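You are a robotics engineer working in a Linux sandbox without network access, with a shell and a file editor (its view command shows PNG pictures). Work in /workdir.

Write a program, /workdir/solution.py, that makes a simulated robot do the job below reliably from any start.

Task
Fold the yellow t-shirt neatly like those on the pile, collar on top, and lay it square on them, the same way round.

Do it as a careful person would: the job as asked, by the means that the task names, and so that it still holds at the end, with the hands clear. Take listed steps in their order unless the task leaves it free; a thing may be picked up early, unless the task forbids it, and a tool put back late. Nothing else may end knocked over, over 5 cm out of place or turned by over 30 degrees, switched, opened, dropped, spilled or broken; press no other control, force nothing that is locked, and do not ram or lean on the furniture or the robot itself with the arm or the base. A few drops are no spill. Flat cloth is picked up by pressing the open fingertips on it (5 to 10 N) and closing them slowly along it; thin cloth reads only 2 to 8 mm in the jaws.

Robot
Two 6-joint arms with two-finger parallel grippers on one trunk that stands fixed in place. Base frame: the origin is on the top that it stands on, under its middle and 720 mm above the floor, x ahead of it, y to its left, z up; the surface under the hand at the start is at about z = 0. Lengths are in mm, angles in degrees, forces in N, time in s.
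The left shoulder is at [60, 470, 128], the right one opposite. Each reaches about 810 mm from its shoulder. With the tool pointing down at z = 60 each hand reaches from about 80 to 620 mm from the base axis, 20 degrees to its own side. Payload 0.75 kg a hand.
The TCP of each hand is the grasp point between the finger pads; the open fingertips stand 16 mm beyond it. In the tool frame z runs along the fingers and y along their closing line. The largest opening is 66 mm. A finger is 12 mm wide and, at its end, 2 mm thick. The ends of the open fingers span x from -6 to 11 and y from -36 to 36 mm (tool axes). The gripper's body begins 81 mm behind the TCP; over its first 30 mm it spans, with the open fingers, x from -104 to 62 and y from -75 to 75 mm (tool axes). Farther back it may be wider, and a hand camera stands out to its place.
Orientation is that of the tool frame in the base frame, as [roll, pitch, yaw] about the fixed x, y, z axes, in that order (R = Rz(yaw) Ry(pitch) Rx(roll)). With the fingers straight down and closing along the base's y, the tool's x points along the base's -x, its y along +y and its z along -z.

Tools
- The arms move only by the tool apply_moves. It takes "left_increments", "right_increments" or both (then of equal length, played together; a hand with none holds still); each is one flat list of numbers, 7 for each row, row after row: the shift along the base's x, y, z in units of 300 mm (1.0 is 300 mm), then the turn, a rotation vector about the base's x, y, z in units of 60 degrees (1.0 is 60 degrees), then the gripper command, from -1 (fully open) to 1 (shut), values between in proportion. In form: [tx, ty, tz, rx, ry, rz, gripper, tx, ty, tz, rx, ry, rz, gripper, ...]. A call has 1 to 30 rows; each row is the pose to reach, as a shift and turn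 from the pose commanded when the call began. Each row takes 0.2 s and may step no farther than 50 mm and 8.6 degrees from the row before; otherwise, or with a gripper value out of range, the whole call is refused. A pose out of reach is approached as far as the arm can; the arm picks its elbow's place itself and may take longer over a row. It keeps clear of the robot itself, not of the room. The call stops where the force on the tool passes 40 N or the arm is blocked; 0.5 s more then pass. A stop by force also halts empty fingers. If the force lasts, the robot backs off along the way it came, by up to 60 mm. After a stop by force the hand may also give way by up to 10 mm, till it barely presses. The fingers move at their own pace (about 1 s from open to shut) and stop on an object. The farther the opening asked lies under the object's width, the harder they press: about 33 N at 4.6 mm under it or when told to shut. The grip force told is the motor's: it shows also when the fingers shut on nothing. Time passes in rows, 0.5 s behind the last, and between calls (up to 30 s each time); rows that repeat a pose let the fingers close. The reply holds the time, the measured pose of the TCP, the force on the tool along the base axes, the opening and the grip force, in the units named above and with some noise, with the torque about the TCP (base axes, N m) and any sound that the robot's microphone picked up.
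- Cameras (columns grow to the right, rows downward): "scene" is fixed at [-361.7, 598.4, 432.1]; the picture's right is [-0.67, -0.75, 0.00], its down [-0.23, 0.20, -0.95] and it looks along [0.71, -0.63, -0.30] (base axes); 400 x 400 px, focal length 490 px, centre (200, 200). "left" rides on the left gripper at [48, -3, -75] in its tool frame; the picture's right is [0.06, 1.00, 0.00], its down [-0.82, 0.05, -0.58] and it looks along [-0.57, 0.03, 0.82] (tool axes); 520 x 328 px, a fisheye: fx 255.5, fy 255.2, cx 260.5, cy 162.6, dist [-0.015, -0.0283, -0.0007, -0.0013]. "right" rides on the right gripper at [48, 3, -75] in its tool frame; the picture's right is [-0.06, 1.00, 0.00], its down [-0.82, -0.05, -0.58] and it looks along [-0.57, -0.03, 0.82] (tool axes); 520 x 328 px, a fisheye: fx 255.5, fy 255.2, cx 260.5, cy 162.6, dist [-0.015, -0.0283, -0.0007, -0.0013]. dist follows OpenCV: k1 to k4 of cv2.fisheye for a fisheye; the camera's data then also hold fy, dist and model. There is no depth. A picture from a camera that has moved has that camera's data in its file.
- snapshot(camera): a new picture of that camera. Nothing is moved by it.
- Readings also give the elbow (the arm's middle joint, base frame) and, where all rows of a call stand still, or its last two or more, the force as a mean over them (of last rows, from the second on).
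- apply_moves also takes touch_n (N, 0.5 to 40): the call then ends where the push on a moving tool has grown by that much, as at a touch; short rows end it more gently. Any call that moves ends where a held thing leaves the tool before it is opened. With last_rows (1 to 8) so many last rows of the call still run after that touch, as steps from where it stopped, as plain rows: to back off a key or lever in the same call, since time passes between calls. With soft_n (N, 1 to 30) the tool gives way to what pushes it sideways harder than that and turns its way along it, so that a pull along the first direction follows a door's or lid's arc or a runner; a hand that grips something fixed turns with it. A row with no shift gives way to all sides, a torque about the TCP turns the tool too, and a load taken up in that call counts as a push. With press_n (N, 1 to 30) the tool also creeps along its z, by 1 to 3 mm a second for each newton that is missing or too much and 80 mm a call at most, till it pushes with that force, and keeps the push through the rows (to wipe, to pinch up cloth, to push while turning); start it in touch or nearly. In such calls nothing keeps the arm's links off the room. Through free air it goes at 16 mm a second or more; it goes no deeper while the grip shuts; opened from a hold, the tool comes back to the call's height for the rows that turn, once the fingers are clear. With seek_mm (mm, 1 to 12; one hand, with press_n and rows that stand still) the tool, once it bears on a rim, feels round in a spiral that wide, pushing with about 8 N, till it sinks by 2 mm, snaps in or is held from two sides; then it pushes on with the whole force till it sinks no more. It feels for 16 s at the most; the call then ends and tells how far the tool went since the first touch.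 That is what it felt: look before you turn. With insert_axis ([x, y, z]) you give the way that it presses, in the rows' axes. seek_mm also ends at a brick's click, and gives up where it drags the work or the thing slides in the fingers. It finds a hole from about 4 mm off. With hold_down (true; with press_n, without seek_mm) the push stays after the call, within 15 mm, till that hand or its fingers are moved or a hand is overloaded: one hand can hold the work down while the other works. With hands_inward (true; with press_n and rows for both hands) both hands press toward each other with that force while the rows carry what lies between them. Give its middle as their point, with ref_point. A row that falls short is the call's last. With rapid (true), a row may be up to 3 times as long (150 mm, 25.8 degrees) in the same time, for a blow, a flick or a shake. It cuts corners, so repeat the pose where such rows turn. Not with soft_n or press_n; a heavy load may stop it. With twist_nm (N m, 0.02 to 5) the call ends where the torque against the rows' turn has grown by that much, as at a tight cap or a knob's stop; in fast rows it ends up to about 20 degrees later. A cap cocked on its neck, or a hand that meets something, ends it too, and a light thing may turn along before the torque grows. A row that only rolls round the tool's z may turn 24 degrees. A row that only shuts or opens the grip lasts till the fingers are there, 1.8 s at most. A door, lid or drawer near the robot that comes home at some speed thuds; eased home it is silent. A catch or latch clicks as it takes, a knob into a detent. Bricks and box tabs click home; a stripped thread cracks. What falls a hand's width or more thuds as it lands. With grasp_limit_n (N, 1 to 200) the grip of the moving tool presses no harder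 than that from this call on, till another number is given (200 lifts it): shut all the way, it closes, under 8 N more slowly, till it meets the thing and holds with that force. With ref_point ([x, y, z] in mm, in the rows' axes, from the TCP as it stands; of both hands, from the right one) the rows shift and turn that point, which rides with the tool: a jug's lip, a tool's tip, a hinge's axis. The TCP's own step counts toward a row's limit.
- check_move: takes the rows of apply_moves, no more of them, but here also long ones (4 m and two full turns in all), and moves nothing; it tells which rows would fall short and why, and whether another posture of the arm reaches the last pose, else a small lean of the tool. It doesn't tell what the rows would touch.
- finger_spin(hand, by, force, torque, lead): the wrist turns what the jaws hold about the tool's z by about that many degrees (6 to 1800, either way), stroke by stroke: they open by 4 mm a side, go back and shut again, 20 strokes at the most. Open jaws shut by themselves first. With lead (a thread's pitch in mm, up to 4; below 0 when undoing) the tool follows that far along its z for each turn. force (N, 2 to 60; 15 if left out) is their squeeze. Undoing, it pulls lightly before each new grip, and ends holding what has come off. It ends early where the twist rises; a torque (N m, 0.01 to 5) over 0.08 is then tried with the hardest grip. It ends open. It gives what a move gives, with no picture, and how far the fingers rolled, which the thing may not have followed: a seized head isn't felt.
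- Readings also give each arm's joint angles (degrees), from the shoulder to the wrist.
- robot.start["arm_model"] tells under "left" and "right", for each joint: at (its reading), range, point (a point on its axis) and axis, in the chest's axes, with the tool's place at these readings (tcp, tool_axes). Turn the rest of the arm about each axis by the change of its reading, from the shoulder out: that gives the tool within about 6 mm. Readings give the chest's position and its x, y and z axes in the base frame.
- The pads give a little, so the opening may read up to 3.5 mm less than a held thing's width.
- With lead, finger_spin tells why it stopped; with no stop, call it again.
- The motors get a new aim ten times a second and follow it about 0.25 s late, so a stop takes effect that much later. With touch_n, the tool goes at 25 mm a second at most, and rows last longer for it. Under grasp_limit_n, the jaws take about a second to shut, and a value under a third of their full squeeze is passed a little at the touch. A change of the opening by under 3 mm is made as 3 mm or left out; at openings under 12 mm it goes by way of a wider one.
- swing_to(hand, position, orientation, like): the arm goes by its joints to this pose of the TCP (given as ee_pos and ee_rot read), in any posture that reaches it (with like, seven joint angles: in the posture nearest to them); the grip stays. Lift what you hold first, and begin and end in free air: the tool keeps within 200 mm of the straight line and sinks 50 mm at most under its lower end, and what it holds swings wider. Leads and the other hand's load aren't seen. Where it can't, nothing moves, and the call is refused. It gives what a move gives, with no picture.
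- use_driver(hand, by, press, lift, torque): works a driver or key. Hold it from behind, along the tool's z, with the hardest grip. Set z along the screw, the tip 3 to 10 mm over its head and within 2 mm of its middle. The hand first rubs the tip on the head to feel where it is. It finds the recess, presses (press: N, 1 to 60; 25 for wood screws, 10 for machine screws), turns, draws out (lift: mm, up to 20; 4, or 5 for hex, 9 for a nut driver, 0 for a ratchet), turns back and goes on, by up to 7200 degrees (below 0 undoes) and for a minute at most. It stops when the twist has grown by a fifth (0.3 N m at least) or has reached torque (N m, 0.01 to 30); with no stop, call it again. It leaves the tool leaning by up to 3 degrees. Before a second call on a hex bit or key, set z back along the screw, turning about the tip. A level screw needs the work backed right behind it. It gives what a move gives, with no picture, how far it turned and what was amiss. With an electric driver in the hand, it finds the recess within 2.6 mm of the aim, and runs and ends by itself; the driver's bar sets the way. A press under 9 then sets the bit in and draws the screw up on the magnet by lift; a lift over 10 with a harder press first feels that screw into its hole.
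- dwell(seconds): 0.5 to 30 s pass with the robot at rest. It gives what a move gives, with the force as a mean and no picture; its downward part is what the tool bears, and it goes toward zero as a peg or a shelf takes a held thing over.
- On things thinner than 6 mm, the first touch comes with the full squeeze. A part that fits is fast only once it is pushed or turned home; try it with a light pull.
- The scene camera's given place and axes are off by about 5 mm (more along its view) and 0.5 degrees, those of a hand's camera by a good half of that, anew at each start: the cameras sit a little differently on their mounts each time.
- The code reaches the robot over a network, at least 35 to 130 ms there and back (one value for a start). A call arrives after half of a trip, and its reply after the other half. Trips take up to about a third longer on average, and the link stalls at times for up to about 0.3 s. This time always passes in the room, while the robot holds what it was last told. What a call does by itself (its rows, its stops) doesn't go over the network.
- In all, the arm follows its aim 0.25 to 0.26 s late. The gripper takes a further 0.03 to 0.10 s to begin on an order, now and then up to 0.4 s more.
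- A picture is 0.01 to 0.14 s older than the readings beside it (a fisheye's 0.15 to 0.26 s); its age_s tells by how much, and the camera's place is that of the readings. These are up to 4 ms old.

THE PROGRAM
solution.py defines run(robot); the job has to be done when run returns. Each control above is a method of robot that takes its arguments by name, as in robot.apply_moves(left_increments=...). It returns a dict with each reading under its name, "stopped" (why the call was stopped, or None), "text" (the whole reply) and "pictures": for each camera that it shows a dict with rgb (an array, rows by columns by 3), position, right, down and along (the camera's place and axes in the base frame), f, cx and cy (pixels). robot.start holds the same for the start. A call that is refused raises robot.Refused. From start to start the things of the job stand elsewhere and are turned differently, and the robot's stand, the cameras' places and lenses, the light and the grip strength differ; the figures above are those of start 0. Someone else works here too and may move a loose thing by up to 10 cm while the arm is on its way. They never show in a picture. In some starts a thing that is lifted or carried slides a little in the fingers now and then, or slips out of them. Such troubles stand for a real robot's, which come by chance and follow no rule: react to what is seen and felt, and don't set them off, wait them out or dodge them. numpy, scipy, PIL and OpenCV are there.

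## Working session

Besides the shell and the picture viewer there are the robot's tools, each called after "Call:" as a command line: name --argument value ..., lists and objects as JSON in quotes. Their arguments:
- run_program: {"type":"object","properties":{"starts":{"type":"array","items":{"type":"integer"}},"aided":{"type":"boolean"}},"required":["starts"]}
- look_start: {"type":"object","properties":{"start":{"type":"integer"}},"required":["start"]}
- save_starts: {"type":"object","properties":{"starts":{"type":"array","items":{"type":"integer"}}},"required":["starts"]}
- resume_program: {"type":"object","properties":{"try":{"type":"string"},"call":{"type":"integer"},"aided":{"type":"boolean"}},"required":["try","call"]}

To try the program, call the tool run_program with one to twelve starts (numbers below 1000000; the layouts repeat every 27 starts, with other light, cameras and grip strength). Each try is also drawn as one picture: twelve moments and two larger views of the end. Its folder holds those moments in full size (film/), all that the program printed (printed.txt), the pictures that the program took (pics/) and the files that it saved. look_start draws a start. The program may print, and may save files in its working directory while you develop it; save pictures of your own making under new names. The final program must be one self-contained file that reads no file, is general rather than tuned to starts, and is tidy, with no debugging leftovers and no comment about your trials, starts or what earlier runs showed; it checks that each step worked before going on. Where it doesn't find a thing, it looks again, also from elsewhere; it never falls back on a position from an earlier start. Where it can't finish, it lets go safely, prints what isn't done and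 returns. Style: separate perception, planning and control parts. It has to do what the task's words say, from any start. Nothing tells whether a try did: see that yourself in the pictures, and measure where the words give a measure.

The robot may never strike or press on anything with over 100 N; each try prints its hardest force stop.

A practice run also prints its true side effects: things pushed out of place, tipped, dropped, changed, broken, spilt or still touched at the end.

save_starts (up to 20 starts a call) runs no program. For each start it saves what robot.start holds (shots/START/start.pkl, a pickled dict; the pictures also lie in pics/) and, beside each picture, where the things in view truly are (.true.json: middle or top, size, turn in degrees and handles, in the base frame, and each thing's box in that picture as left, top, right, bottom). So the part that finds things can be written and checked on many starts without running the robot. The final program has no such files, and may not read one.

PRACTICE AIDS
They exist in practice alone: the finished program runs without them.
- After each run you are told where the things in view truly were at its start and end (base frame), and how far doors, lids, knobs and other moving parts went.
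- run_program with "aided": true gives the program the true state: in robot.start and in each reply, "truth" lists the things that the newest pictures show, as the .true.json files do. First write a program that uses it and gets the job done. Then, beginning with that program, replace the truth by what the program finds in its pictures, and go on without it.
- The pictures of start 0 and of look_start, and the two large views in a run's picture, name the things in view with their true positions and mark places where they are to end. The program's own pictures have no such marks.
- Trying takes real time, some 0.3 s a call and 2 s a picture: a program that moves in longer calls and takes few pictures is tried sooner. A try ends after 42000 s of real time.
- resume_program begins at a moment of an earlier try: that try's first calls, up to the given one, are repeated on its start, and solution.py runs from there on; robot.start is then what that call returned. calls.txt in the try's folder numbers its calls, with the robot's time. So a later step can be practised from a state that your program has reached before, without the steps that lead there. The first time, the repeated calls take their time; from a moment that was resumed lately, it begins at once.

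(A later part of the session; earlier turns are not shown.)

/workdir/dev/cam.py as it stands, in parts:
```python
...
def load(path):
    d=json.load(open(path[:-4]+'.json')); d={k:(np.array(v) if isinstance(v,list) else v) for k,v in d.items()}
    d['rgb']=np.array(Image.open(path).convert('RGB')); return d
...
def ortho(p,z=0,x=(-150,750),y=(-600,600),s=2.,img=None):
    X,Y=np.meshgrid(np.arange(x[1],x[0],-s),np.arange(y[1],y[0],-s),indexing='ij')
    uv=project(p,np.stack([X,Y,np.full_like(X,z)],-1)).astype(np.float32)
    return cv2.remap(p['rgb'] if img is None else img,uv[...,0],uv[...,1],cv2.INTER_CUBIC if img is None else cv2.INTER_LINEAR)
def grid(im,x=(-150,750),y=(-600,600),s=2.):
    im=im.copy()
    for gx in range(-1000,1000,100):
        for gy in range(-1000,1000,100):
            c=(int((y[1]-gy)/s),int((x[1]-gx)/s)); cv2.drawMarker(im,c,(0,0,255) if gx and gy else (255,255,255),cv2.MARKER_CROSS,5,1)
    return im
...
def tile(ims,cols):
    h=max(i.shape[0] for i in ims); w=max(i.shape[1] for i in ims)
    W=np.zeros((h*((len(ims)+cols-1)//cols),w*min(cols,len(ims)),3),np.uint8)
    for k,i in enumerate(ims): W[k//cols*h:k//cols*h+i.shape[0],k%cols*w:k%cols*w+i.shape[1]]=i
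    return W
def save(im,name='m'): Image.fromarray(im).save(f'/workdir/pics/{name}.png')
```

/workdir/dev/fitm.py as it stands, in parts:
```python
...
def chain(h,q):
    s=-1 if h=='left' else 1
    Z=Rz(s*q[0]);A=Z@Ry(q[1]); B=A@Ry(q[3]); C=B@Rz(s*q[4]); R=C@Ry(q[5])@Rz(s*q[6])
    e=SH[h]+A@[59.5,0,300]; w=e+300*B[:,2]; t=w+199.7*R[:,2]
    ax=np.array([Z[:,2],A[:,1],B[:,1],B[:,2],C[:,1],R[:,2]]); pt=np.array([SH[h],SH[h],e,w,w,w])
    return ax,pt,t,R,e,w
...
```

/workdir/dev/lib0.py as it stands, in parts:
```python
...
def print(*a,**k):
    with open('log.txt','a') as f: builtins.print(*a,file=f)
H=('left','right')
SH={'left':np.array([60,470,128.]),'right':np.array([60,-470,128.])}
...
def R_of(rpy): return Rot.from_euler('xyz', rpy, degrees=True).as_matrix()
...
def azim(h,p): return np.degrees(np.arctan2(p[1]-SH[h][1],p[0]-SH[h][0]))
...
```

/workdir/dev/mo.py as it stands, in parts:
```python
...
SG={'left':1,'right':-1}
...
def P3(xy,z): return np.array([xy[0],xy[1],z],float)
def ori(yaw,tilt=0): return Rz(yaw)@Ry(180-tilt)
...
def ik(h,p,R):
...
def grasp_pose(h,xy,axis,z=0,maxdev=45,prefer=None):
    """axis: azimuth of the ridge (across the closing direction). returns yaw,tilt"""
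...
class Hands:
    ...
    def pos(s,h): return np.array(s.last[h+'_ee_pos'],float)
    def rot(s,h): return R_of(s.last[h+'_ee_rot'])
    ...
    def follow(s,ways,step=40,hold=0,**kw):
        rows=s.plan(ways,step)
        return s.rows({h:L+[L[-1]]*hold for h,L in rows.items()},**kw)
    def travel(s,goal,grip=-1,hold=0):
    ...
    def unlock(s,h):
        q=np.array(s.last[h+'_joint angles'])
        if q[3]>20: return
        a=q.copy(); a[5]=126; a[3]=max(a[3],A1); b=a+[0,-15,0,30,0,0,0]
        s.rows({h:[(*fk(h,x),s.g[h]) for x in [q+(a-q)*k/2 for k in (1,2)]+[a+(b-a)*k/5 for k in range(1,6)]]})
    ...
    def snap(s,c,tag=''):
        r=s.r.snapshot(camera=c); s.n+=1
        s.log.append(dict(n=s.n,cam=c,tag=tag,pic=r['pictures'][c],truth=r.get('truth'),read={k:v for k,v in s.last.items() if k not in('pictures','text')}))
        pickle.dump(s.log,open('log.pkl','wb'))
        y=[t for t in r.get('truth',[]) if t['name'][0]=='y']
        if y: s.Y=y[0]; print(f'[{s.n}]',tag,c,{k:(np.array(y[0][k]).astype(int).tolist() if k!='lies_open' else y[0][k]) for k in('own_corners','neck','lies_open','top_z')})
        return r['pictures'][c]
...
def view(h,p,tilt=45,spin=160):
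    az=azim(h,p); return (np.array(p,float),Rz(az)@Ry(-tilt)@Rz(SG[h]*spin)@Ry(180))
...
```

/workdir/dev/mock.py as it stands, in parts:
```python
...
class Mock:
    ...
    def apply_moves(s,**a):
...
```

View /workdir/pics/m.png

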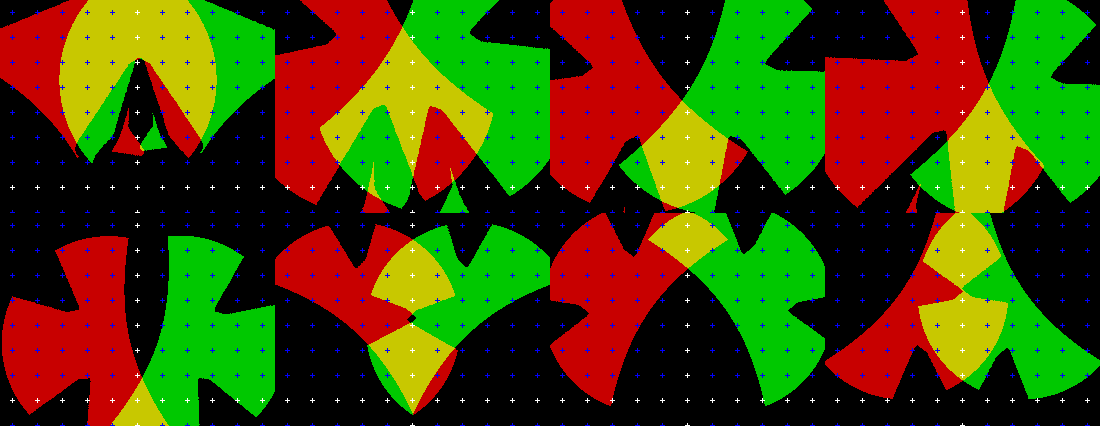

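```bash
cd /workdir; rm -f dev/log.txt; cat > solution.py <<'E'
import sys; sys.path.insert(0,'/workdir/dev')
from mo import *
class Pure(Hands):
    def rows(s,rows,**kw):
        N=max(len(L) for L in rows.values())
        rows={h:L+[L[-1]]*(N-len(L)) for h,L in rows.items()}
        for i in range(0,N,30):
            a={h+'_increments':[float(v) for p,R,g in L[i:i+30] for v in [*((p-s.p[h])/300),*(Rot.from_matrix(R@s.R[h].T).as_rotvec(degrees=True)/60),g]] for h,L in rows.items()}
            r=s.last=s.r.apply_moves(**a,**kw); s.n+=1
            s.mv.append(dict(tag=s.tag,cmd={h:L[i:i+30] for h,L in rows.items()},read={k:v for k,v in r.items() if k not in('pictures','truth')}))
            for h,L in rows.items(): s.p[h],s.R[h],s.g[h]=L[i:i+30][-1]
            if r['stopped'] or any('reach' in k for k in r):
                print(r['text'][-500:])
                for h in rows: s.p[h],s.R[h]=s.pos(h),s.rot(h)
                break
        pickle.dump(s.mv,open('mv.pkl','wb'))
        return r
SURVEY=[(((420,200,420),25,160),((420,-130,420),25,160)),
        (((450,140,400),42,150),((450,-120,400),42,150)),
        (((300,130,390),20,160),((300,-170,370),15,160)),
        (((210,190,300),15,150),((220,-210,300),15,150)),
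        (((400,200,300),0,90),((400,-170,300),0,90)),
        (((500,120,180),35,90),((500,-150,180),35,90)),
        (((450,200,200),0,0),((450,-170,200),0,0)),
        (((480,170,250),10,-80),((480,-170,250),10,-80))]
def run(robot):
    A=Pure(robot); A.mv=[]; A.tag='survey'; A.unlock('right'); rng=np.random.default_rng(int(robot.start['left_ee_pos'][0]*10))
    A.snap('scene','survey')
    for S in SURVEY:
        A.travel({h:view(h,*v) for h,v in zip(H,S)},hold=1)
        for h in H: A.snap(h,'survey')
    def touch(T):
        A.tag='hover'; A.travel({h:(P3(p,60),R) for h,(p,R) in T.items()},hold=1)
        for h in T: A.snap(h,'hover')
        A.tag='still'; A.rows({h:[(A.p[h],A.R[h],-1)] for h in T})
        for z in (20,8,2,-4,-10):
            A.tag=f'z{z}'; A.follow({h:[(P3(p,z),R)] for h,(p,R) in T.items()},step=20)
            if max(A.last[h+'_wrist_force'][2] for h in T)>18: break
        A.tag='up'; A.follow({h:[(P3(p,110),R)] for h,(p,R) in T.items()})
    for i in range(4):
        T={}
        for h in H:
            p=np.array([rng.uniform(380,600),SG[h]*rng.uniform(140,350)]); T[h]=(p,ori(*grasp_pose(h,p,rng.uniform(0,180),maxdev=90)))
        touch(T)
    for h,o in (H,H[::-1]):
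        A.tag='park'; A.travel({o:(np.array([400,SG[o]*420,250]),ori(0))})
        for i in range(2):
            a=np.radians(rng.uniform(45,60)); p=SH[h][:2]+rng.uniform(650,725)*np.array([np.cos(a),-SG[h]*np.sin(a)])
            touch({h:(p,ori(*grasp_pose(h,p,azim(h,p))))})
    A.tag='back'; A.travel({h:view(h,*v) for h,v in zip(H,SURVEY[0])},hold=1)
    for h in H: A.snap(h,'back')
E
cat > /tmp/mk/t.py <<'E'
import sys; sys.path.insert(0,'/workdir/dev')
from mock import *
for i in (0,2,3,5,6,14,15,17,21,22,10,4):
    m=Mock(i,[]); runpy.run_path('/workdir/solution.py')['run'](m); print(i,m.cur['time_s'])
E
cd /tmp/mk; python3 t.py | uniq | head -30
```

```text
margin right [283.  -5. 221.] [ 64.  50.   0.  11.   0. 123.  64.] -18
margin right [279. -14. 221.] None -20
margin right [274. -24. 222.] [ 64.  47.   0.  17.   0. 126.  64.] -12
margin right [269. -35. 223.] [ 64.  44.   0.  23.   0. 126.  64.] -6
0 103.2
2 105.4
3 103.2
5 104.0
6 99.2
14 106.8
margin right [281.  -9. 223.] [ 64.  48.   0.  16.   0. 122.  64.] -14
margin right [275. -22. 224.] [ 64.  48.   0.  16.   0. 126.  64.] -14
margin right [270. -33. 226.] [ 64.  45.   0.  22.   0. 126.  64.] -8
15 103.8
17 105.0
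21 106.2
22 101.0
10 105.4
4 102.8
```

Call:
run_program --starts '[0,2,3,5,6,14,15,17,21,22,10,4]' --aided true

```text
start 0: the program ran to its end; ended at 112 s after 107 calls; force stops 0; side effects: none; picture: runs/016_start0/film.png
truly, at the start (base frame, mm): yellow t-shirt middle [143.0, 121.0, 22.0], its own corners (two of the hem, then the upper outer ends) [[96.0, 91.0, 3.0], [146.0, 127.0, 2.0], [184.0, 64.0, 1.0], [84.0, 229.0, 1.0]], the middle of its top edge [184.0, 162.0, 2.0], 22% lying open; folded t-shirt middle [153.0, -220.0, 31.0], turned -62.0 degrees; folded t-shirt middle [155.0, -232.0, 10.0], turned -65.0 degrees
truly, at the end (base frame, mm): yellow t-shirt middle [143.0, 121.0, 22.0], its own corners (two of the hem, then the upper outer ends) [[96.0, 91.0, 3.0], [146.0, 127.0, 2.0], [184.0, 64.0, 1.0], [84.0, 229.0, 1.0]], the middle of its top edge [184.0, 162.0, 2.0], 22% lying open

start 2: the program ran to its end; ended at 112 s after 106 calls; force stops 0; side effects: none; picture: runs/016_start2/film.png
truly, at the start (base frame, mm): yellow t-shirt middle [189.0, 171.0, 22.0], its own corners (two of the hem, then the upper outer ends) [[139.0, 146.0, 3.0], [193.0, 177.0, 2.0], [224.0, 110.0, 1.0], [141.0, 284.0, 1.0]], the middle of its top edge [234.0, 207.0, 2.0], 22% lying open; folded t-shirt middle [171.0, -217.0, 31.0], turned -104.0 degrees; folded t-shirt middle [167.0, -226.0, 10.0], turned -106.0 degrees
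truly, at the end (base frame, mm): yellow t-shirt middle [189.0, 171.0, 22.0], its own corners (two of the hem, then the upper outer ends) [[139.0, 146.0, 3.0], [193.0, 177.0, 2.0], [224.0, 110.0, 1.0], [141.0, 284.0, 1.0]], the middle of its top edge [234.0, 207.0, 2.0], 22% lying open

start 3: the program ran to its end; ended at 115 s after 106 calls; force stops 0; side effects: none; picture: runs/016_start3/film.png
truly, at the start (base frame, mm): yellow t-shirt middle [204.0, 82.0, 22.0], its own corners (two of the hem, then the upper outer ends) [[154.0, 58.0, 3.0], [208.0, 88.0, 2.0], [238.0, 20.0, 1.0], [158.0, 196.0, 1.0]], the middle of its top edge [249.0, 117.0, 2.0], 22% lying open; folded t-shirt middle [142.0, -238.0, 31.0], turned -72.0 degrees; folded t-shirt middle [145.0, -242.0, 10.0], turned -75.0 degrees
truly, at the end (base frame, mm): yellow t-shirt middle [204.0, 82.0, 22.0], its own corners (two of the hem, then the upper outer ends) [[154.0, 58.0, 3.0], [208.0, 88.0, 2.0], [238.0, 20.0, 1.0], [158.0, 196.0, 1.0]], the middle of its top edge [249.0, 117.0, 2.0], 22% lying open

start 5: the program ran to its end; ended at 112 s after 106 calls; force stops 29, the hardest at 68 N; side effects: none; picture: runs/016_start5/film.png
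truly, at the start (base frame, mm): yellow t-shirt middle [55.0, 201.0, 22.0], its own corners (two of the hem, then the upper outer ends) [[0.0, 188.0, 3.0], [60.0, 205.0, 2.0], [75.0, 133.0, 1.0], [34.0, 322.0, 2.0]], the middle of its top edge [107.0, 226.0, 2.0], 22% lying open
truly, at the end (base frame, mm): yellow t-shirt middle [55.0, 201.0, 22.0], its own corners (two of the hem, then the upper outer ends) [[0.0, 188.0, 3.0], [60.0, 205.0, 2.0], [75.0, 133.0, 1.0], [34.0, 322.0, 2.0]], the middle of its top edge [107.0, 226.0, 2.0], 22% lying open
truly, parts that move: spice box lid flap turns from 90 (shut) to 0 (open) degrees: 0 at the start, 0 to 0 on the way, 0 at the end

start 6: the program ran to its end; ended at 97 s after 105 calls; force stops 0; side effects: none; picture: runs/016_start6/film.png
truly, at the start (base frame, mm): yellow t-shirt middle [152.0, 171.0, 22.0], its own corners (two of the hem, then the upper outer ends) [[103.0, 145.0, 3.0], [156.0, 177.0, 2.0], [188.0, 110.0, 1.0], [103.0, 284.0, 2.0]], the middle of its top edge [197.0, 208.0, 2.0], 22% lying open; folded t-shirt middle [144.0, -160.0, 31.0], turned -93.0 degrees; folded t-shirt middle [142.0, -171.0, 10.0], turned -96.0 degrees
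truly, at the end (base frame, mm): yellow t-shirt middle [152.0, 171.0, 22.0], its own corners (two of the hem, then the upper outer ends) [[103.0, 145.0, 3.0], [156.0, 177.0, 2.0], [188.0, 110.0, 1.0], [103.0, 284.0, 2.0]], the middle of its top edge [197.0, 208.0, 2.0], 22% lying open
truly, parts that move: spice box left lid wing turns from 90 (shut) to 0 (open) degrees: 0 at the start, 0 to 0 on the way, 0 at the end; spice box left back ear turns from 90 (shut) to 0 (open) degrees: 0 at the start, 0 to 0 on the way, 0 at the end; spice box left side turns from 90 (shut) to 0 (open) degrees: -0 at the start, -0 to -0 on the way, -0 at the end

start 14: the program ran to its end; ended at 120 s after 106 calls; force stops 22, the hardest at 71 N; side effects: none; picture: runs/016_start14/film.png
truly, at the start (base frame, mm): yellow t-shirt middle [41.0, 182.0, 22.0], its own corners (two of the hem, then the upper outer ends) [[-14.0, 182.0, 3.0], [48.0, 186.0, 2.0], [46.0, 112.0, 1.0], [49.0, 305.0, 2.0]], the middle of its top edge [98.0, 195.0, 2.0], 22% lying open
truly, at the end (base frame, mm): yellow t-shirt middle [41.0, 182.0, 22.0], its own corners (two of the hem, then the upper outer ends) [[-14.0, 182.0, 3.0], [48.0, 186.0, 2.0], [46.0, 112.0, 1.0], [49.0, 305.0, 2.0]], the middle of its top edge [98.0, 195.0, 2.0], 22% lying open

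start 15: the program ran to its end; ended at 103 s after 107 calls; force stops 0; side effects: none; picture: runs/016_start15/film.png
truly, at the start (base frame, mm): yellow t-shirt middle [131.0, 149.0, 22.0], its own corners (two of the hem, then the upper outer ends) [[76.0, 139.0, 3.0], [137.0, 153.0, 2.0], [148.0, 80.0, 1.0], [117.0, 271.0, 2.0]], the middle of its top edge [184.0, 171.0, 2.0], 22% lying open; folded t-shirt middle [180.0, -246.0, 31.0], turned -101.0 degrees; folded t-shirt middle [177.0, -257.0, 10.0], turned -104.0 degrees
truly, at the end (base frame, mm): yellow t-shirt middle [131.0, 149.0, 22.0], its own corners (two of the hem, then the upper outer ends) [[76.0, 139.0, 3.0], [137.0, 153.0, 2.0], [148.0, 80.0, 1.0], [117.0, 271.0, 2.0]], the middle of its top edge [184.0, 171.0, 2.0], 22% lying open
truly, parts that move: spice box lid turns from 90 (shut) to 0 (open) degrees: 0 at the start, 0 to 0 on the way, 0 at the end; spice box lid flap turns from 90 (shut) to 0 (open) degrees: 0 at the start, 0 to 0 on the way, 0 at the end; spice box back wall turns from 90 (shut) to 0 (open) degrees: -0 at the start, -0 to -0 on the way, -0 at the end; spice box left lid wing turns from 90 (shut) to 0 (open) degrees: 0 at the start, 0 to 0 on the way, 0 at the end

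start 17: the program ran to its end; ended at 116 s after 106 calls; force stops 0; side effects: none; picture: runs/016_start17/film.png
truly, at the start (base frame, mm): yellow t-shirt middle [133.0, 101.0, 22.0], its own corners (two of the hem, then the upper outer ends) [[80.0, 84.0, 3.0], [138.0, 106.0, 2.0], [158.0, 35.0, 1.0], [105.0, 221.0, 2.0]], the middle of its top edge [184.0, 129.0, 2.0], 22% lying open; folded t-shirt middle [59.0, -225.0, 31.0], turned -95.0 degrees
truly, at the end (base frame, mm): yellow t-shirt middle [133.0, 101.0, 22.0], its own corners (two of the hem, then the upper outer ends) [[80.0, 84.0, 3.0], [138.0, 106.0, 2.0], [158.0, 35.0, 1.0], [105.0, 221.0, 2.0]], the middle of its top edge [184.0, 129.0, 2.0], 22% lying open
truly, parts that move: spice box lid flap turns from 90 (shut) to 0 (open) degrees: 0 at the start, 0 to 0 on the way, 0 at the end; spice box lid turns from 90 (shut) to 0 (open) degrees: 0 at the start, 0 to 0 on the way, 0 at the end

start 21: the program ran to its end; ended at 107 s after 106 calls; force stops 14, the hardest at 66 N; side effects: none; picture: runs/016_start21/film.png
truly, at the start (base frame, mm): yellow t-shirt middle [47.0, 195.0, 22.0], its own corners (two of the hem, then the upper outer ends) [[-3.0, 171.0, 3.0], [51.0, 201.0, 2.0], [81.0, 133.0, 1.0], [1.0, 309.0, 2.0]], the middle of its top edge [92.0, 231.0, 2.0], 22% lying open; folded t-shirt middle [53.0, -247.0, 31.0], turned -97.0 degrees
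truly, at the end (base frame, mm): yellow t-shirt middle [47.0, 195.0, 22.0], its own corners (two of the hem, then the upper outer ends) [[-3.0, 171.0, 3.0], [51.0, 201.0, 2.0], [81.0, 133.0, 1.0], [1.0, 309.0, 2.0]], the middle of its top edge [92.0, 231.0, 2.0], 22% lying open

start 22: the program ran to its end; ended at 103 s after 106 calls; force stops 0; side effects: none; picture: runs/016_start22/film.png
truly, at the start (base frame, mm): yellow t-shirt middle [108.0, 158.0, 22.0], its own corners (two of the hem, then the upper outer ends) [[61.0, 128.0, 3.0], [111.0, 164.0, 2.0], [149.0, 101.0, 1.0], [49.0, 266.0, 1.0]], the middle of its top edge [149.0, 199.0, 2.0], 22% lying open; folded t-shirt middle [70.0, -258.0, 31.0], turned -99.0 degrees; folded t-shirt middle [67.0, -271.0, 10.0], turned -101.0 degrees
truly, at the end (base frame, mm): yellow t-shirt middle [108.0, 158.0, 22.0], its own corners (two of the hem, then the upper outer ends) [[61.0, 128.0, 3.0], [111.0, 164.0, 2.0], [149.0, 101.0, 1.0], [49.0, 266.0, 1.0]], the middle of its top edge [149.0, 199.0, 2.0], 22% lying open
truly, parts that move: spice box lid flap turns from 90 (shut) to 0 (open) degrees: 0 at the start, 0 to 0 on the way, 0 at the end; spice box lid turns from 90 (shut) to 0 (open) degrees: 0 at the start, 0 to 0 on the way, 0 at the end; spice box back wall turns from 90 (shut) to 0 (open) degrees: -0 at the start, -0 to -0 on the way, -0 at the end; spice box left lid wing turns from 90 (shut) to 0 (open) degrees: 0 at the start, 0 to 0 on the way, 0 at the end

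start 10: the program ran to its end; ended at 114 s after 106 calls; force stops 0; side effects: none; picture: runs/016_start10/film.png
truly, at the start (base frame, mm): yellow t-shirt middle [192.0, 25.0, 22.0], its own corners (two of the hem, then the upper outer ends) [[137.0, 24.0, 3.0], [199.0, 29.0, 2.0], [198.0, -45.0, 1.0], [199.0, 148.0, 2.0]], the middle of its top edge [249.0, 39.0, 2.0], 22% lying open; folded t-shirt middle [78.0, -207.0, 31.0], turned -73.0 degrees
truly, at the end (base frame, mm): yellow t-shirt middle [192.0, 25.0, 22.0], its own corners (two of the hem, then the upper outer ends) [[137.0, 24.0, 3.0], [199.0, 29.0, 2.0], [198.0, -45.0, 1.0], [199.0, 148.0, 2.0]], the middle of its top edge [249.0, 39.0, 2.0], 22% lying open

start 4: the program ran to its end; ended at 109 s after 106 calls; force stops 0; side effects: none; picture: runs/016_start4/film.png
truly, at the start (base frame, mm): yellow t-shirt middle [167.0, -18.0, 22.0], its own corners (two of the hem, then the upper outer ends) [[121.0, -49.0, 3.0], [171.0, -11.0, 2.0], [210.0, -74.0, 1.0], [105.0, 88.0, 2.0]], the middle of its top edge [207.0, 24.0, 2.0], 22% lying open; folded t-shirt middle [136.0, -240.0, 31.0], turned -89.0 degrees; folded t-shirt middle [135.0, -249.0, 10.0], turned -91.0 degrees
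truly, at the end (base frame, mm): yellow t-shirt middle [167.0, -18.0, 22.0], its own corners (two of the hem, then the upper outer ends) [[121.0, -49.0, 3.0], [171.0, -11.0, 2.0], [210.0, -74.0, 1.0], [105.0, 88.0, 2.0]], the middle of its top edge [207.0, 24.0, 2.0], 22% lying open
```

```bash
cd /workdir; python3 - <<'E'
import pickle,numpy as np
np.set_printoptions(precision=0,suppress=True,linewidth=200)
for s in (5,14,21):
    M=pickle.load(open(f'runs/016_start{s}/mv.pkl','rb')); k=0
    for m in M:
        r=m['read']
        if r['stopped'] and k<5:
            k+=1; print(s,m['tag'],r['stopped'][:90],*[(h[0],np.array(r[h+'_ee_pos']),np.array(r[h+'_wrist_force'])) for h in m['cmd']])
E
python3 - <<'E'
import sys,pickle; sys.path.insert(0,'/workdir/dev')
from cam import *
ims=[]
x=(-250,800);y=(-700,700);s=4.
for st in (5,14,21,22,17,15):
    L=pickle.load(open(f'/workdir/runs/016_start{st}/log.pkl','rb'))
    for e in L[1:3]:
        im=grid(ortho(e['pic'],0,x,y,s),x,y,s); cv2.putText(im,str(st),(3,12),0,.5,(255,0,0)); ims.append(im)
save(tile(ims,4))
E
```

```text
5 hover stopped in row 17 (right hand): the arm was blocked (hand on something outside); the comma ('l', array([467., 189., 109.]), array([-2.,  2., -2.])) ('r', array([ 531., -201.,  158.]), array([-8., -3.,  0.]))
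5 z20 stopped in row 7 (right hand): the force on the tool passed its limit at 40 N (the reading ('l', array([460., 196.,  71.]), array([-3.,  2., -1.])) ('r', array([ 533., -206.,  124.]), array([-1.,  0., -1.]))
5 z8 stopped in row 7 (right hand): the force on the tool passed its limit at 40 N (the reading ('l', array([457., 198.,  50.]), array([-2.,  1., -1.])) ('r', array([ 535., -210.,   97.]), array([-5., -3., -3.]))
5 z2 stopped in row 7 (right hand): the force on the tool passed its limit at 40 N (the reading ('l', array([457., 199.,  35.]), array([ 0., -0., -1.])) ('r', array([ 538., -211.,   82.]), array([-0.,  1., -0.]))
5 z-4 stopped in row 7 (right hand): the force on the tool passed its limit at 46 N (the reading ('l', array([456., 199.,  28.]), array([-3.,  2., -0.])) ('r', array([ 539., -211.,   74.]), array([0., 1., 2.]))
14 hover stopped in row 11 (right hand): the force on the tool passed its limit at 45 N (the readin ('l', array([472., 179., 149.]), array([-4.,  4., -2.])) ('r', array([ 516., -142.,  178.]), array([-6., -3., -2.]))
14 z20 stopped in row 4 (right hand): the force on the tool passed its limit at 46 N (the reading ('l', array([467., 185., 121.]), array([-4.,  3., -2.])) ('r', array([ 506., -126.,  175.]), array([-6., -4., -4.]))
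14 z8 stopped in row 6 (right hand): the force on the tool passed its limit at 44 N (the reading ('l', array([455., 194.,  73.]), array([-4.,  2., -1.])) ('r', array([500., -88., 164.]), array([2., 2., 0.]))
14 z2 stopped in row 7 (right hand): the force on the tool passed its limit at 40 N (the reading ('l', array([449., 198.,  48.]), array([-3.,  1., -1.])) ('r', array([498., -69., 141.]), array([2., 2., 1.]))
14 z-4 stopped in row 7 (right hand): the force on the tool passed its limit at 47 N (the reading ('l', array([447., 200.,  35.]), array([-2.,  2., -0.])) ('r', array([494., -60., 118.]), array([3., 5., 0.]))
21 hover stopped in row 4 (right hand): the force on the tool passed its limit at 57 N (the reading ('l', array([456., 160., 109.]), array([-6.,  5., -2.])) ('r', array([ 511., -322.,  105.]), array([1., 1., 1.]))
21 z20 stopped in row 4 (right hand): the force on the tool passed its limit at 55 N (the reading ('l', array([455., 163.,  94.]), array([-3.,  3., -1.])) ('r', array([ 510., -326.,  106.]), array([-0.,  1., -0.]))
21 z8 stopped in row 4 (right hand): the force on the tool passed its limit at 60 N (the reading ('l', array([455., 165.,  88.]), array([-4.,  4., -1.])) ('r', array([ 510., -327.,  107.]), array([1., 1., 0.]))
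21 z2 stopped in row 3 (right hand): the force on the tool passed its limit at 47 N (the reading ('l', array([453., 168.,  78.]), array([-4.,  4., -1.])) ('r', array([ 509., -328.,  107.]), array([-0.,  0.,  0.]))
21 z-4 stopped in row 3 (right hand): the force on the tool passed its limit at 55 N (the reading ('l', array([454., 171.,  72.]), array([-4.,  3., -2.])) ('r', array([ 509., -329.,  107.]), array([-3., -0.,  0.]))
```

View /workdir/pics/m.png

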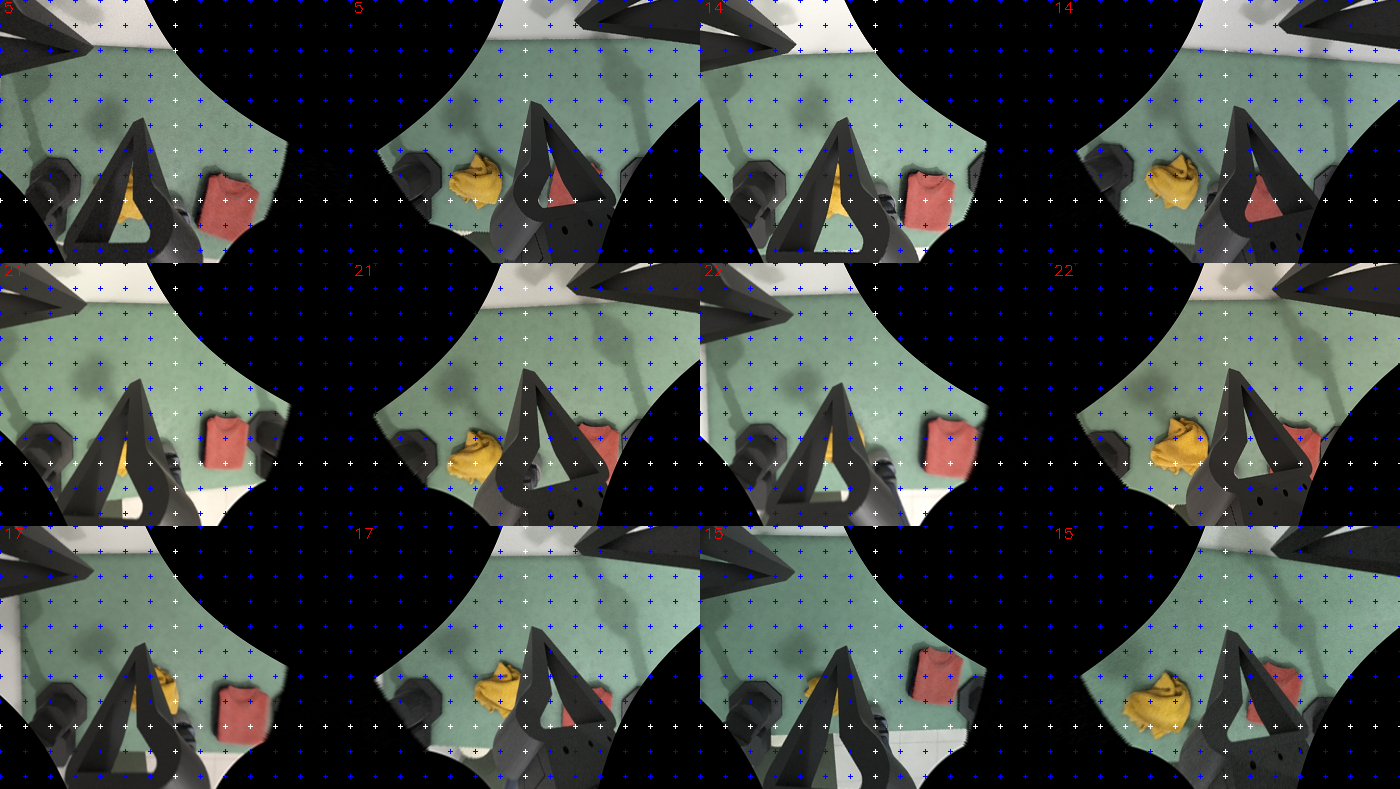

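```bash
cd /workdir; python3 - <<'E'
import pickle,sys,numpy as np
sys.path.insert(0,'dev')
from mo import ik,R_of,H
import builtins
np.set_printoptions(precision=1,suppress=True,linewidth=220)
for s in (0,):
    M=pickle.load(open(f'runs/016_start{s}/mv.pkl','rb'))
    h='left'; prev=None
    for m in M[:62]:
        r=m['read']
        if h not in m['cmd']: continue
        p,R,g=m['cmd'][h][-1]; q,_=ik(h,p,R); I=[0,1,3,4,5,6]
        qm=np.array(r[h+'_joint angles'])
        print(f"{m['tag']:6s}{r['time_s']:6.1f}",'e',np.array(r[h+'_ee_pos'])-p,'F',np.array(r[h+'_wrist_force']),'eq',(qm-q)[I],'dq',None if prev is None else (q-prev)[I].round(),'tipz %.1f'%(r[h+'_ee_pos'][2]+16*R[2,2]),'r %.0f'%np.hypot(p[0]-60,p[1]-470)); prev=q
print(M[12]['read']['text'][-700:])
E
```

```text
survey   6.6 e [ 2.1  0.5 -2.9] F [-0.4  1.8 -1.2] eq [ 0.1  2.8 -4.5 -0.8  3.3 -0.3] dq None tipz 417.1 r 443
survey   8.3 e [  4.6  -4.  -11.3] F [ 5.  -4.9  5.1] eq [ 0.5  2.6 -2.5 -1.1  2.6  1.1] dq [  3.  -6.  22.  -0. -30. -10.] tipz 388.7 r 500
survey  10.2 e [ 3.9 -3.9 -9.1] F [ 0.2 -0.3 -3.4] eq [ 0.2  2.8 -2.7 -0.8  2.6 -0.4] dq [15. -1. -6.  0. 29. 10.] tipz 380.9 r 411
survey  12.2 e [ 1.7 -0.6 -1.8] F [ 2.3 -3.   2.5] eq [ 0.3  1.2 -0.9 -0.7  1.3  0.9] dq [  7. -24.  45.  -0. -16. -10.] tipz 298.2 r 314
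survey  14.5 e [-0.4 -0.5 -3.3] F [-5.6  4.  -5.6] eq [ 0.4  0.3  0.2 -0.7  0.4  0.3] dq [-23.  38. -48.  -0.  26. -60.] tipz 296.7 r 434
survey  16.7 e [ -0.    0.2 -14.8] F [ 4.8 -3.6  1. ] eq [ 0.3  1.4  0.  -1.1  0.4  0.8] dq [  0.  -5.  38.  -0. -69.   0.] tipz 165.2 r 553
survey  20.4 e [-3.9 -1.3 -4.8] F [-5.8  3.3 -1. ] eq [ 0.3 -0.3  1.3  0.4 -0.4  0.4] dq [ -4.   8. -23.   0.  50. -90.] tipz 195.2 r 474
survey  23.8 e [ 0.4  3.2 -6. ] F [-4.7  3.4 -3.3] eq [-0.6  1.2 -0.9  0.8  1.8  0. ] dq [  1.   4. -16.   0.   2. -80.] tipz 244.0 r 513
hover   27.3 e [-0.5  3.4 -0.7] F [ 1.5 -0.3  1.7] eq [-0.5 -0.5  1.1  0.5 -0.6 -0.8] dq [  5.   4.  30.  -0. -24.  97.] tipz 59.3 r 501
still   28.4 e [-0.7  3.4 -1. ] F [ 1.  -0.4  1.6] eq [-0.5 -0.5  1.1  0.5 -0.6 -0.8] dq [0. 0. 0. 0. 0. 0.] tipz 59.0 r 501
z20     29.7 e [-0.2  3.5  0.1] F [1.1 0.2 1.9] eq [-0.5 -0.6  1.   0.5 -0.4 -0.8] dq [ 0.  3.  4. -0. -6. -0.] tipz 20.1 r 501
z8      30.5 e [-0.6  3.4  0.5] F [1.2 0.4 1.7] eq [-0.5 -0.7  1.1  0.5 -0.5 -0.8] dq [ 0.  1.  1. -0. -2.  0.] tipz 8.5 r 501
z2      31.4 e [-0.2  3.3  0.5] F [1.2 0.2 1.7] eq [-0.5 -0.6  1.   0.5 -0.4 -0.8] dq [ 0.  0.  0. -0. -1. -0.] tipz 2.5 r 501
z-4     32.2 e [-0.4  3.2  5.6] F [-1.3  2.3 10.7] eq [-0.5 -1.   0.7  0.5  0.2 -0.8] dq [ 0.  0.  0. -0. -1.  0.] tipz 1.6 r 501
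z-10    33.1 e [-0.5  3.1 11.5] F [-3.4  4.7 18.3] eq [-0.5 -1.6  0.6  0.5  0.7 -0.8] dq [ 0.  1.  0. -0. -1.  0.] tipz 1.5 r 501
up      34.5 e [ -2.4   4.2 -18.4] F [ 1.  -0.1 -2. ] eq [-0.4  1.   1.8  0.5 -0.8 -0.8] dq [  0.  -7. -12.   0.  19.  -0.] tipz 91.6 r 501
hover   37.0 e [ -4.8  -1.  -11.8] F [ 4.7 -4.2 -1.3] eq [ 0.7  1.   0.6 -0.6 -0.2  0.1] dq [ -3.  -3.  15.  -0. -12.  57.] tipz 48.2 r 476
still   38.1 e [ -5.   -0.7 -11.8] F [ 5.  -3.4 -0.6] eq [ 0.7  1.   0.7 -0.5 -0.3  0.1] dq [0. 0. 0. 0. 0. 0.] tipz 48.2 r 476
z20     39.4 e [-3.6 -0.5  0.5] F [ 0.  -0.3  1. ] eq [ 0.5 -0.5  0.8 -0.5 -0.2  0.1] dq [ 0.  3.  3. -0. -6.  0.] tipz 20.5 r 476
z8      40.2 e [-3.7 -0.   0.8] F [ 0.8 -0.5  1.4] eq [ 0.5 -0.6  0.9 -0.5 -0.3  0.1] dq [ 0.  1.  1.  0. -2.  0.] tipz 8.8 r 476
z2      41.1 e [-3.5 -0.4  0. ] F [ 0.8 -1.   2.7] eq [ 0.5 -0.5  0.8 -0.5 -0.3  0.1] dq [ 0.  1.  0. -0. -1.  0.] tipz 2.0 r 476
z-4     41.9 e [-3.5 -0.1  4.7] F [-2.   0.  12.4] eq [ 0.5 -0.8  0.6 -0.5  0.2  0.1] dq [ 0.  1.  0. -0. -1.  0.] tipz 0.7 r 476
z-10    42.8 e [-3.5 -0.1 10.6] F [-4.7  2.6 20.5] eq [ 0.5 -1.5  0.4 -0.5  1.   0.1] dq [ 0.  1.  0. -0. -1.  0.] tipz 0.6 r 476
up      44.2 e [ -6.3   1.8 -16.4] F [-0.3  0.  -2.4] eq [ 0.5  0.8  1.8 -0.5 -0.6  0.1] dq [  0.  -8. -11.   0.  19.   0.] tipz 93.6 r 476
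hover   47.2 e [-4.5 -0.8 -6.7] F [ 4.1 -3.4 -1. ] eq [-0.   0.5  0.7  0.7 -0.2 -0.3] dq [-13. -14.  31.   0. -17. -91.] tipz 53.3 r 383
still   48.3 e [-4.6 -0.6 -6.7] F [ 4.6 -3.1  0. ] eq [-0.   0.5  0.8  0.7 -0.2 -0.3] dq [0. 0. 0. 0. 0. 0.] tipz 53.3 r 383
z20     49.5 e [-2.7 -0.9  2.2] F [ 0.8 -0.1  1.6] eq [-0.  -0.7  0.6  0.7 -0.1 -0.5] dq [-0.  4.  3.  0. -7.  0.] tipz 22.2 r 383
z8      50.4 e [-3.4 -0.   1.9] F [ 0.2 -1.4  1.4] eq [-0.1 -0.8  0.8  0.7 -0.2 -0.5] dq [ 0.  1.  1. -0. -2.  0.] tipz 9.9 r 383
z2      51.2 e [-2.5 -0.7  2.2] F [-0.5 -1.7  1.6] eq [-0.1 -0.7  0.6  0.7 -0.1 -0.5] dq [ 0.  1.  0.  0. -1. -0.] tipz 4.2 r 383
z-4     52.1 e [-2.3 -0.5  5.8] F [-1.1 -0.1 12.2] eq [-0.1 -1.1  0.4  0.8  0.4 -0.8] dq [ 0.  1.  0.  0. -1.  0.] tipz 1.8 r 383
z-10    52.9 e [-2.3 -0.5 11.6] F [-5.2  3.7 24.1] eq [-0.1 -1.9  0.2  0.9  1.2 -1. ] dq [ 0.  1.  0.  0. -1. -0.] tipz 1.6 r 383
up      54.4 e [ -5.8   0.6 -11. ] F [ 0.1  0.1 -2.9] eq [-0.1  0.5  1.5  0.8 -0.5 -0.8] dq [  0. -11. -10.  -0.  21.   0.] tipz 99.0 r 383
hover   56.5 e [-4.4  5.7 -4. ] F [-3.7  4.1 -1.1] eq [-0.2 -0.7  1.8 -0.1 -0.6 -0.2] dq [ 16.  15. -12.  -0.  -3.  61.] tipz 56.0 r 450
still   57.6 e [-4.2  5.6 -3.9] F [-3.5  3.   0.3] eq [-0.2 -0.6  1.8 -0.1 -0.6 -0.2] dq [0. 0. 0. 0. 0. 0.] tipz 56.1 r 450
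z20     58.8 e [-1.1  2.8  0.6] F [ 1.3 -0.2  1.9] eq [-0.2 -0.7  1.  -0.1 -0.6 -0.1] dq [ 0.  3.  3. -0. -6. -0.] tipz 20.6 r 450
z8      59.7 e [-1.   2.8  0.7] F [ 0.7 -0.8  0.8] eq [-0.2 -0.6  0.9 -0.1 -0.5 -0.1] dq [ 0.  1.  1. -0. -2.  0.] tipz 8.7 r 450
z2      60.5 e [-0.3  2.6  0.6] F [-0.1 -0.8  2.4] eq [-0.2 -0.5  0.8 -0.1 -0.4 -0.1] dq [ 0.  1.  0. -0. -1.  0.] tipz 2.6 r 450
z-4     61.4 e [-0.6  2.1  4.9] F [-2.   1.6 12.8] eq [-0.2 -1.   0.5  0.   0.1 -0.1] dq [ 0.  1.  0. -0. -1.  0.] tipz 0.9 r 450
z-10    62.2 e [-0.6  2.  10.7] F [-3.9  5.3 18.7] eq [-0.2 -1.8  0.6  0.   0.5 -0.1] dq [ 0.  1.  0. -0. -1.  0.] tipz 0.7 r 450
up      63.7 e [ -2.4   3.3 -14.9] F [ 1.2  0.5 -2.7] eq [-0.1  1.1  1.3  0.  -0.6 -0.1] dq [  0.  -9. -11.   0.  19.  -0.] tipz 95.1 r 450
hover   69.6 e [ -2.8   4.5 -12. ] F [-5.2  9.5 -0.1] eq [-0.1 -0.7  3.1  0.8 -1.1 -0.4] dq [ 17.  39. -52.   0. -23. -44.] tipz 48.0 r 704
still   70.6 e [ -2.7   4.3 -11.8] F [-5.3  8.3  0.4] eq [-0.1 -0.6  3.   0.8 -1.1 -0.4] dq [0. 0. 0. 0. 0. 0.] tipz 48.2 r 704
z20     71.9 e [-1.8  3.5 -5.6] F [ 0.1 -0.2  2.4] eq [-0.2 -0.6  2.1  0.8 -0.7 -0.5] dq [-0.  1.  6.  0. -7. -0.] tipz 14.4 r 704
z8      72.7 e [-1.8  3.2 -3.8] F [ 0.1 -0.2  4.3] eq [-0.2 -0.7  1.9  0.8 -0.7 -0.5] dq [ 0.  1.  1.  0. -2. -0.] tipz 4.2 r 704
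z2      73.6 e [-1.   2.1  2.2] F [-1.1  3.1  9.9] eq [-0.2 -1.1  1.6  0.9 -0.5 -0.6] dq [ 0.  0.  0. -0. -1. -0.] tipz 4.2 r 704
z-4     74.4 e [-0.4  0.8  8. ] F [-1.6  3.5 10.2] eq [-0.2 -1.5  1.5  0.9 -0.6 -0.6] dq [ 0.  0.  0. -0. -1.  0.] tipz 4.0 r 704
z-10    75.3 e [ 0.3  0.  14.1] F [-2.1  5.4 16. ] eq [-0.2 -1.9  1.5  0.9 -0.5 -0.7] dq [ 0.  0.  0.  0. -1. -0.] tipz 4.1 r 704
up      76.5 e [ -1.2   2.7 -25.5] F [ 5.9 -9.   0.6] eq [-0.1  0.9  2.5  0.5 -1.5 -0.4] dq [  0. -10.  -2.   0.   7.  -0.] tipz 84.5 r 703
hover   78.0 e [-2.9  3.3 -7. ] F [-4.1  4.8  0.7] eq [-0.1 -1.2  3.4  0.8 -1.6 -0.4] dq [-7.  3. -1.  0. 13.  0.] tipz 53.0 r 668
still   79.0 e [-3.   3.4 -7.2] F [-3.9  4.2 -0.2] eq [-0.1 -1.1  3.4  0.8 -1.6 -0.4] dq [0. 0. 0. 0. 0. 0.] tipz 52.8 r 668
z20     80.0 e [ -4.6   5.5 -10.7] F [-7.3  7.7  0.2] eq [-0.2 -1.2  4.1  0.7 -1.7 -0.4] dq [ 0.  4. -2. -0. -0. -0.] tipz 9.3 r 668
z8      80.9 e [-2.5  3.  -4.3] F [-0.6 -0.3  5. ] eq [-0.2 -1.2  3.1  0.7 -1.7 -0.4] dq [ 0.  0.  2. -0. -2.  0.] tipz 3.7 r 668
z2      81.7 e [-2.4  2.7  1.6] F [ 0.4  1.3 11.3] eq [-0.2 -1.5  2.7  0.8 -1.1 -0.4] dq [ 0.  0.  1.  0. -1.  0.] tipz 3.6 r 668
z-4     82.6 e [-2.1  2.4  7.5] F [-3.2  4.4 13.9] eq [-0.2 -2.2  2.9  0.8 -1.1 -0.4] dq [ 0.  0.  1.  0. -1.  0.] tipz 3.5 r 668
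z-10    83.4 e [-1.4  1.4 13.4] F [-4.6  6.3 17.2] eq [-0.2 -2.6  2.6  0.9 -0.8 -0.4] dq [ 0.  0.  1.  0. -1. -0.] tipz 3.4 r 668
up      84.7 e [ -2.8   3.4 -29.8] F [ 1.1 -1.  -2. ] eq [-0.1  1.   3.   0.6 -1.4 -0.4] dq [ 0. -9. -5.  0.  8. -0.] tipz 80.2 r 667
park    87.9 e [ 2.7 -0.8 -4.8] F [ 4.  -1.3  1.5] eq [-0.2  0.6  0.2  0.3 -0.6 -0.7] dq [-43. -54.  53.  -0.  30.   8.] tipz 245.2 r 344
.7]
left_wrist_torque: [0.04, 0.04, -0.05]
left_grip_width: 66.0
left_grasp_force: 0.0
left_joint angles: [40.5, 35.0, 0.0, 77.6, 0.5, 67.3, 15.9]
left_elbow: [228.0, 326.2, 340.0]
right_ee_pos: [505.1, -171.3, 29.7]
right_ee_rot: [178.3, -0.2, -119.8]
right_wrist_force: [0.0, -0.2, 1.2]
right_wrist_torque: [-0.08, 0.05, -0.02]
right_grip_width: 66.0
right_grasp_force: 0.1
right_joint angles: [33.3, 43.4, 0.0, 61.2, 1.5, 76.3, -27.3]
right_elbow: [268.1, -333.0, 305.0]
left joints allow a turn about the tool's z of: [190.0, -150.0]
right joints allow a turn about the tool's z of: [200.0, -140.0]
chest position: [0.2, 0.1, 128.1]
chest axes: [[1.0, 0.0, 0.0], [0.0, 1.0, 0.0], [0.0, 0.0, 1.0]]
```

```bash
cd /workdir/dev; cat > fric.py <<'E'
import pickle,sys,numpy as np
from mo import ik,R_of,H,fk
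from fitm import chain
from lib0 import SH
from scipy.optimize import least_squares
np.set_printoptions(precision=2,suppress=True,linewidth=220)
I=[0,1,3,4,5,6]
def torque(h,q):
    ax,pt,t,R,e,w=chain(h,q)
    com=[((SH[h]+e)/2,.8,2),((e+w)/2,.7,4),((w+t)/2,.9,6)]
    return np.array([sum(m*np.dot(np.cross(c-pt[j],[0,0,-9.81e-3]),ax[j]) for c,m,k in com if j<k) for j in range(6)])
def data(s,h):
    M=pickle.load(open(f'../runs/016_start{s}/mv.pkl','rb')); Q=[];T=[];idx=[];E=[];tags=[];PP=[]
    for m in M[2:]:
        if h not in m['cmd']: continue
        for p,R,g in m['cmd'][h]:
            q,_=ik(h,p,R); Q.append(q[I]); T.append(torque(h,q))
        r=m['read']
        if m['tag'] in('z2','z-4','z-10') or (m['tag']=='z8' and r[h+'_wrist_force'][2]>3) or q[3]<50: continue
        qm=ik(h,np.array(r[h+'_ee_pos']),R_of(r[h+'_ee_rot']))[0]
        idx.append(len(Q)-1); E.append((qm-q)[I]); tags.append(m['tag']); PP.append((q,qm))
    return np.array(Q),np.array(T),np.array(idx),np.array(E),tags,PP
def sim(z,Q,T,j):
    f,g,k,c=z; x=Q[0,j]; out=[]
    for q,t in zip(Q[:,j],T[:,j]):
        a=q+g*t+c; w=f+k*abs(t); x=min(max(x,a-w),a+w); out.append(x-q)
    return np.array(out)
if __name__=='__main__':
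  for s in (0,2,3,6,15,17,22,10,4):
    for h in H:
        Q,T,idx,E,tags,PP=data(s,h); Z=[];R=[]
        for j in range(6):
            r=least_squares(lambda z:np.r_[(sim(z,Q,T,j)[idx]-E[:,j])[2:],.05*z[1:]],[.5,0,0,0],loss='soft_l1',f_scale=.2); Z.append(r.x); R.append(np.sqrt(np.mean(r.fun[:-3]**2)))
        Z=np.array(Z); print(s,h[0],'f',Z[:,0],'g',Z[1:5,1],'k',Z[1:3,2],'c',Z[:,3],'rms',np.array(R))
E
python3 fric.py
```

```text
0 l f [ 0.26  0.31 -3.7   0.5   0.1  -0.22] g [0.16 0.28 0.   0.87] k [0.07 1.17] c [-0.02 -0.9   0.13  0.   -0.54  0.  ] rms [0.25 0.14 0.26 0.58 0.17 0.45]
0 r f [0.27 0.38 2.22 0.5  0.34 0.4 ] g [ 0.18  0.34  0.   -2.16] k [ 0.07 -0.54] c [-0.68 -0.67 -2.12  0.    2.38 -0.88] rms [0.15 0.4  0.7  1.25 0.9  0.33]
2 l f [ 0.23  0.43 -6.34  0.5   0.13 -0.  ] g [0.07 1.05 0.   0.  ] k [0.04 1.05] c [ 0.08 -0.21 -0.    0.   -0.33  0.09] rms [0.21 0.17 0.4  0.64 0.32 0.28]
2 r f [ 0.08  4.56  3.28  0.3   0.09 -0.  ] g [ 0.66 -1.04  0.    1.68] k [-0.5  -0.92] c [-0.06 -4.48  3.9  -0.   -0.2   0.05] rms [0.25 0.28 0.5  0.76 0.63 0.45]
3 l f [ 0.29  2.09 -7.17  0.5   0.26  0.05] g [-0.03  0.14  0.    0.  ] k [-0.24  2.15] c [-0.42  0.05  0.24  0.   -0.01 -0.65] rms [0.12 0.2  0.46 0.79 0.67 0.33]
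3 r f [ 0.17 -1.01 -4.74  0.5   0.92  0.18] g [-0.14  2.1   0.   -1.9 ] k [0.29 1.53] c [-0.39  1.01 -7.33  0.    1.36 -0.6 ] rms [0.35 0.61 1.47 1.05 1.84 0.73]
6 l f [  0.15   0.98 -11.38   1.01   0.17   0.12] g [ 0.37 -2.8   0.   -0.  ] k [-0.    3.38] c [-0.28 -2.02 10.52 -0.   -0.14 -0.32] rms [0.24 0.38 0.49 0.42 0.65 0.25]
6 r f [ 0.38  2.01 -2.33  0.5   0.32 -0.16] g [ 0.16 -0.59  0.    1.68] k [-0.18  0.85] c [-0.13 -0.84  2.51  0.   -0.34 -0.  ] rms [0.27 0.3  0.41 0.7  0.31 0.53]
15 l f [ 0.25  0.59 -2.44  0.5  -0.34  0.17] g [0.16 0.25 0.   1.46] k [0.03 0.85] c [ 0.06 -0.79 -0.03  0.    0.    0.08] rms [0.25 0.19 0.4  0.64 0.25 0.51]
15 r f [ 0.16  1.11 -2.01  0.5   0.07  0.29] g [0.17 1.04 0.   0.9 ] k [-0.04  0.68] c [-0.04 -2.13 -1.98  0.   -0.64  0.06] rms [0.25 0.65 1.22 0.52 0.83 0.22]
17 l f [0.1  0.26 1.93 0.5  0.01 0.3 ] g [ 0.   -0.29  0.    0.  ] k [ 0.08 -0.43] c [-0.11  0.16  2.04  0.   -0.09 -0.38] rms [0.32 0.17 0.43 0.7  0.36 0.5 ]
17 r f [ 0.4   2.34 -4.87  0.5  -0.11 -0.19] g [ 0.39 -0.69  0.    1.84] k [-0.2   1.45] c [-0.13 -2.31  2.62  0.   -0.    0.  ] rms [0.19 0.25 0.34 0.78 0.47 0.56]
22 l f [ 0.12 -0.01  1.77  0.5   0.19 -0.  ] g [0.13 0.26 0.   0.  ] k [ 0.11 -0.4 ] c [ 0.24 -0.84  0.13  0.   -0.11  0.26] rms [0.26 0.22 0.46 0.66 0.34 0.41]
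22 r f [ 0.05  0.82  1.47  0.5   0.12 -0.  ] g [ 0.32 -1.23  0.    1.41] k [-0.02 -0.26] c [-0.09 -1.88  4.77  0.   -0.07  0.01] rms [0.22 0.26 0.31 0.64 0.18 0.49]
10 l f [ 0.27  0.57  1.28 -0.08  0.13 -0.  ] g [ 0.22 -0.5   0.    0.  ] k [ 0.03 -0.23] c [ 0.11 -1.63  2.72 -0.   -0.42  0.19] rms [0.18 0.19 0.29 0.37 0.12 0.13]
10 r f [ 0.25  0.62  9.87  0.3  -0.22  0.2 ] g [-0.03 -0.57  0.    1.9 ] k [ 0.02 -2.75] c [-0.2   0.5   2.85 -0.   -0.   -0.23] rms [0.4  0.24 0.65 0.79 0.83 0.75]
4 l f [-0.02  0.63  5.88  0.5   0.02  0.3 ] g [-0.27  1.87  0.    0.  ] k [-0.01 -1.59] c [-0.    1.94 -5.17  0.   -0.55 -0.17] rms [0.2  0.34 0.79 0.7  1.23 0.6 ]
4 r f [-0.21  1.48  0.48  0.5   0.02  0.46] g [-0.2  -0.06  0.   -1.14] k [-0.14 -0.12] c [ 0.    1.35 -0.03  0.    1.37 -0.34] rms [0.28 0.42 1.16 0.92 1.57 0.46]
```

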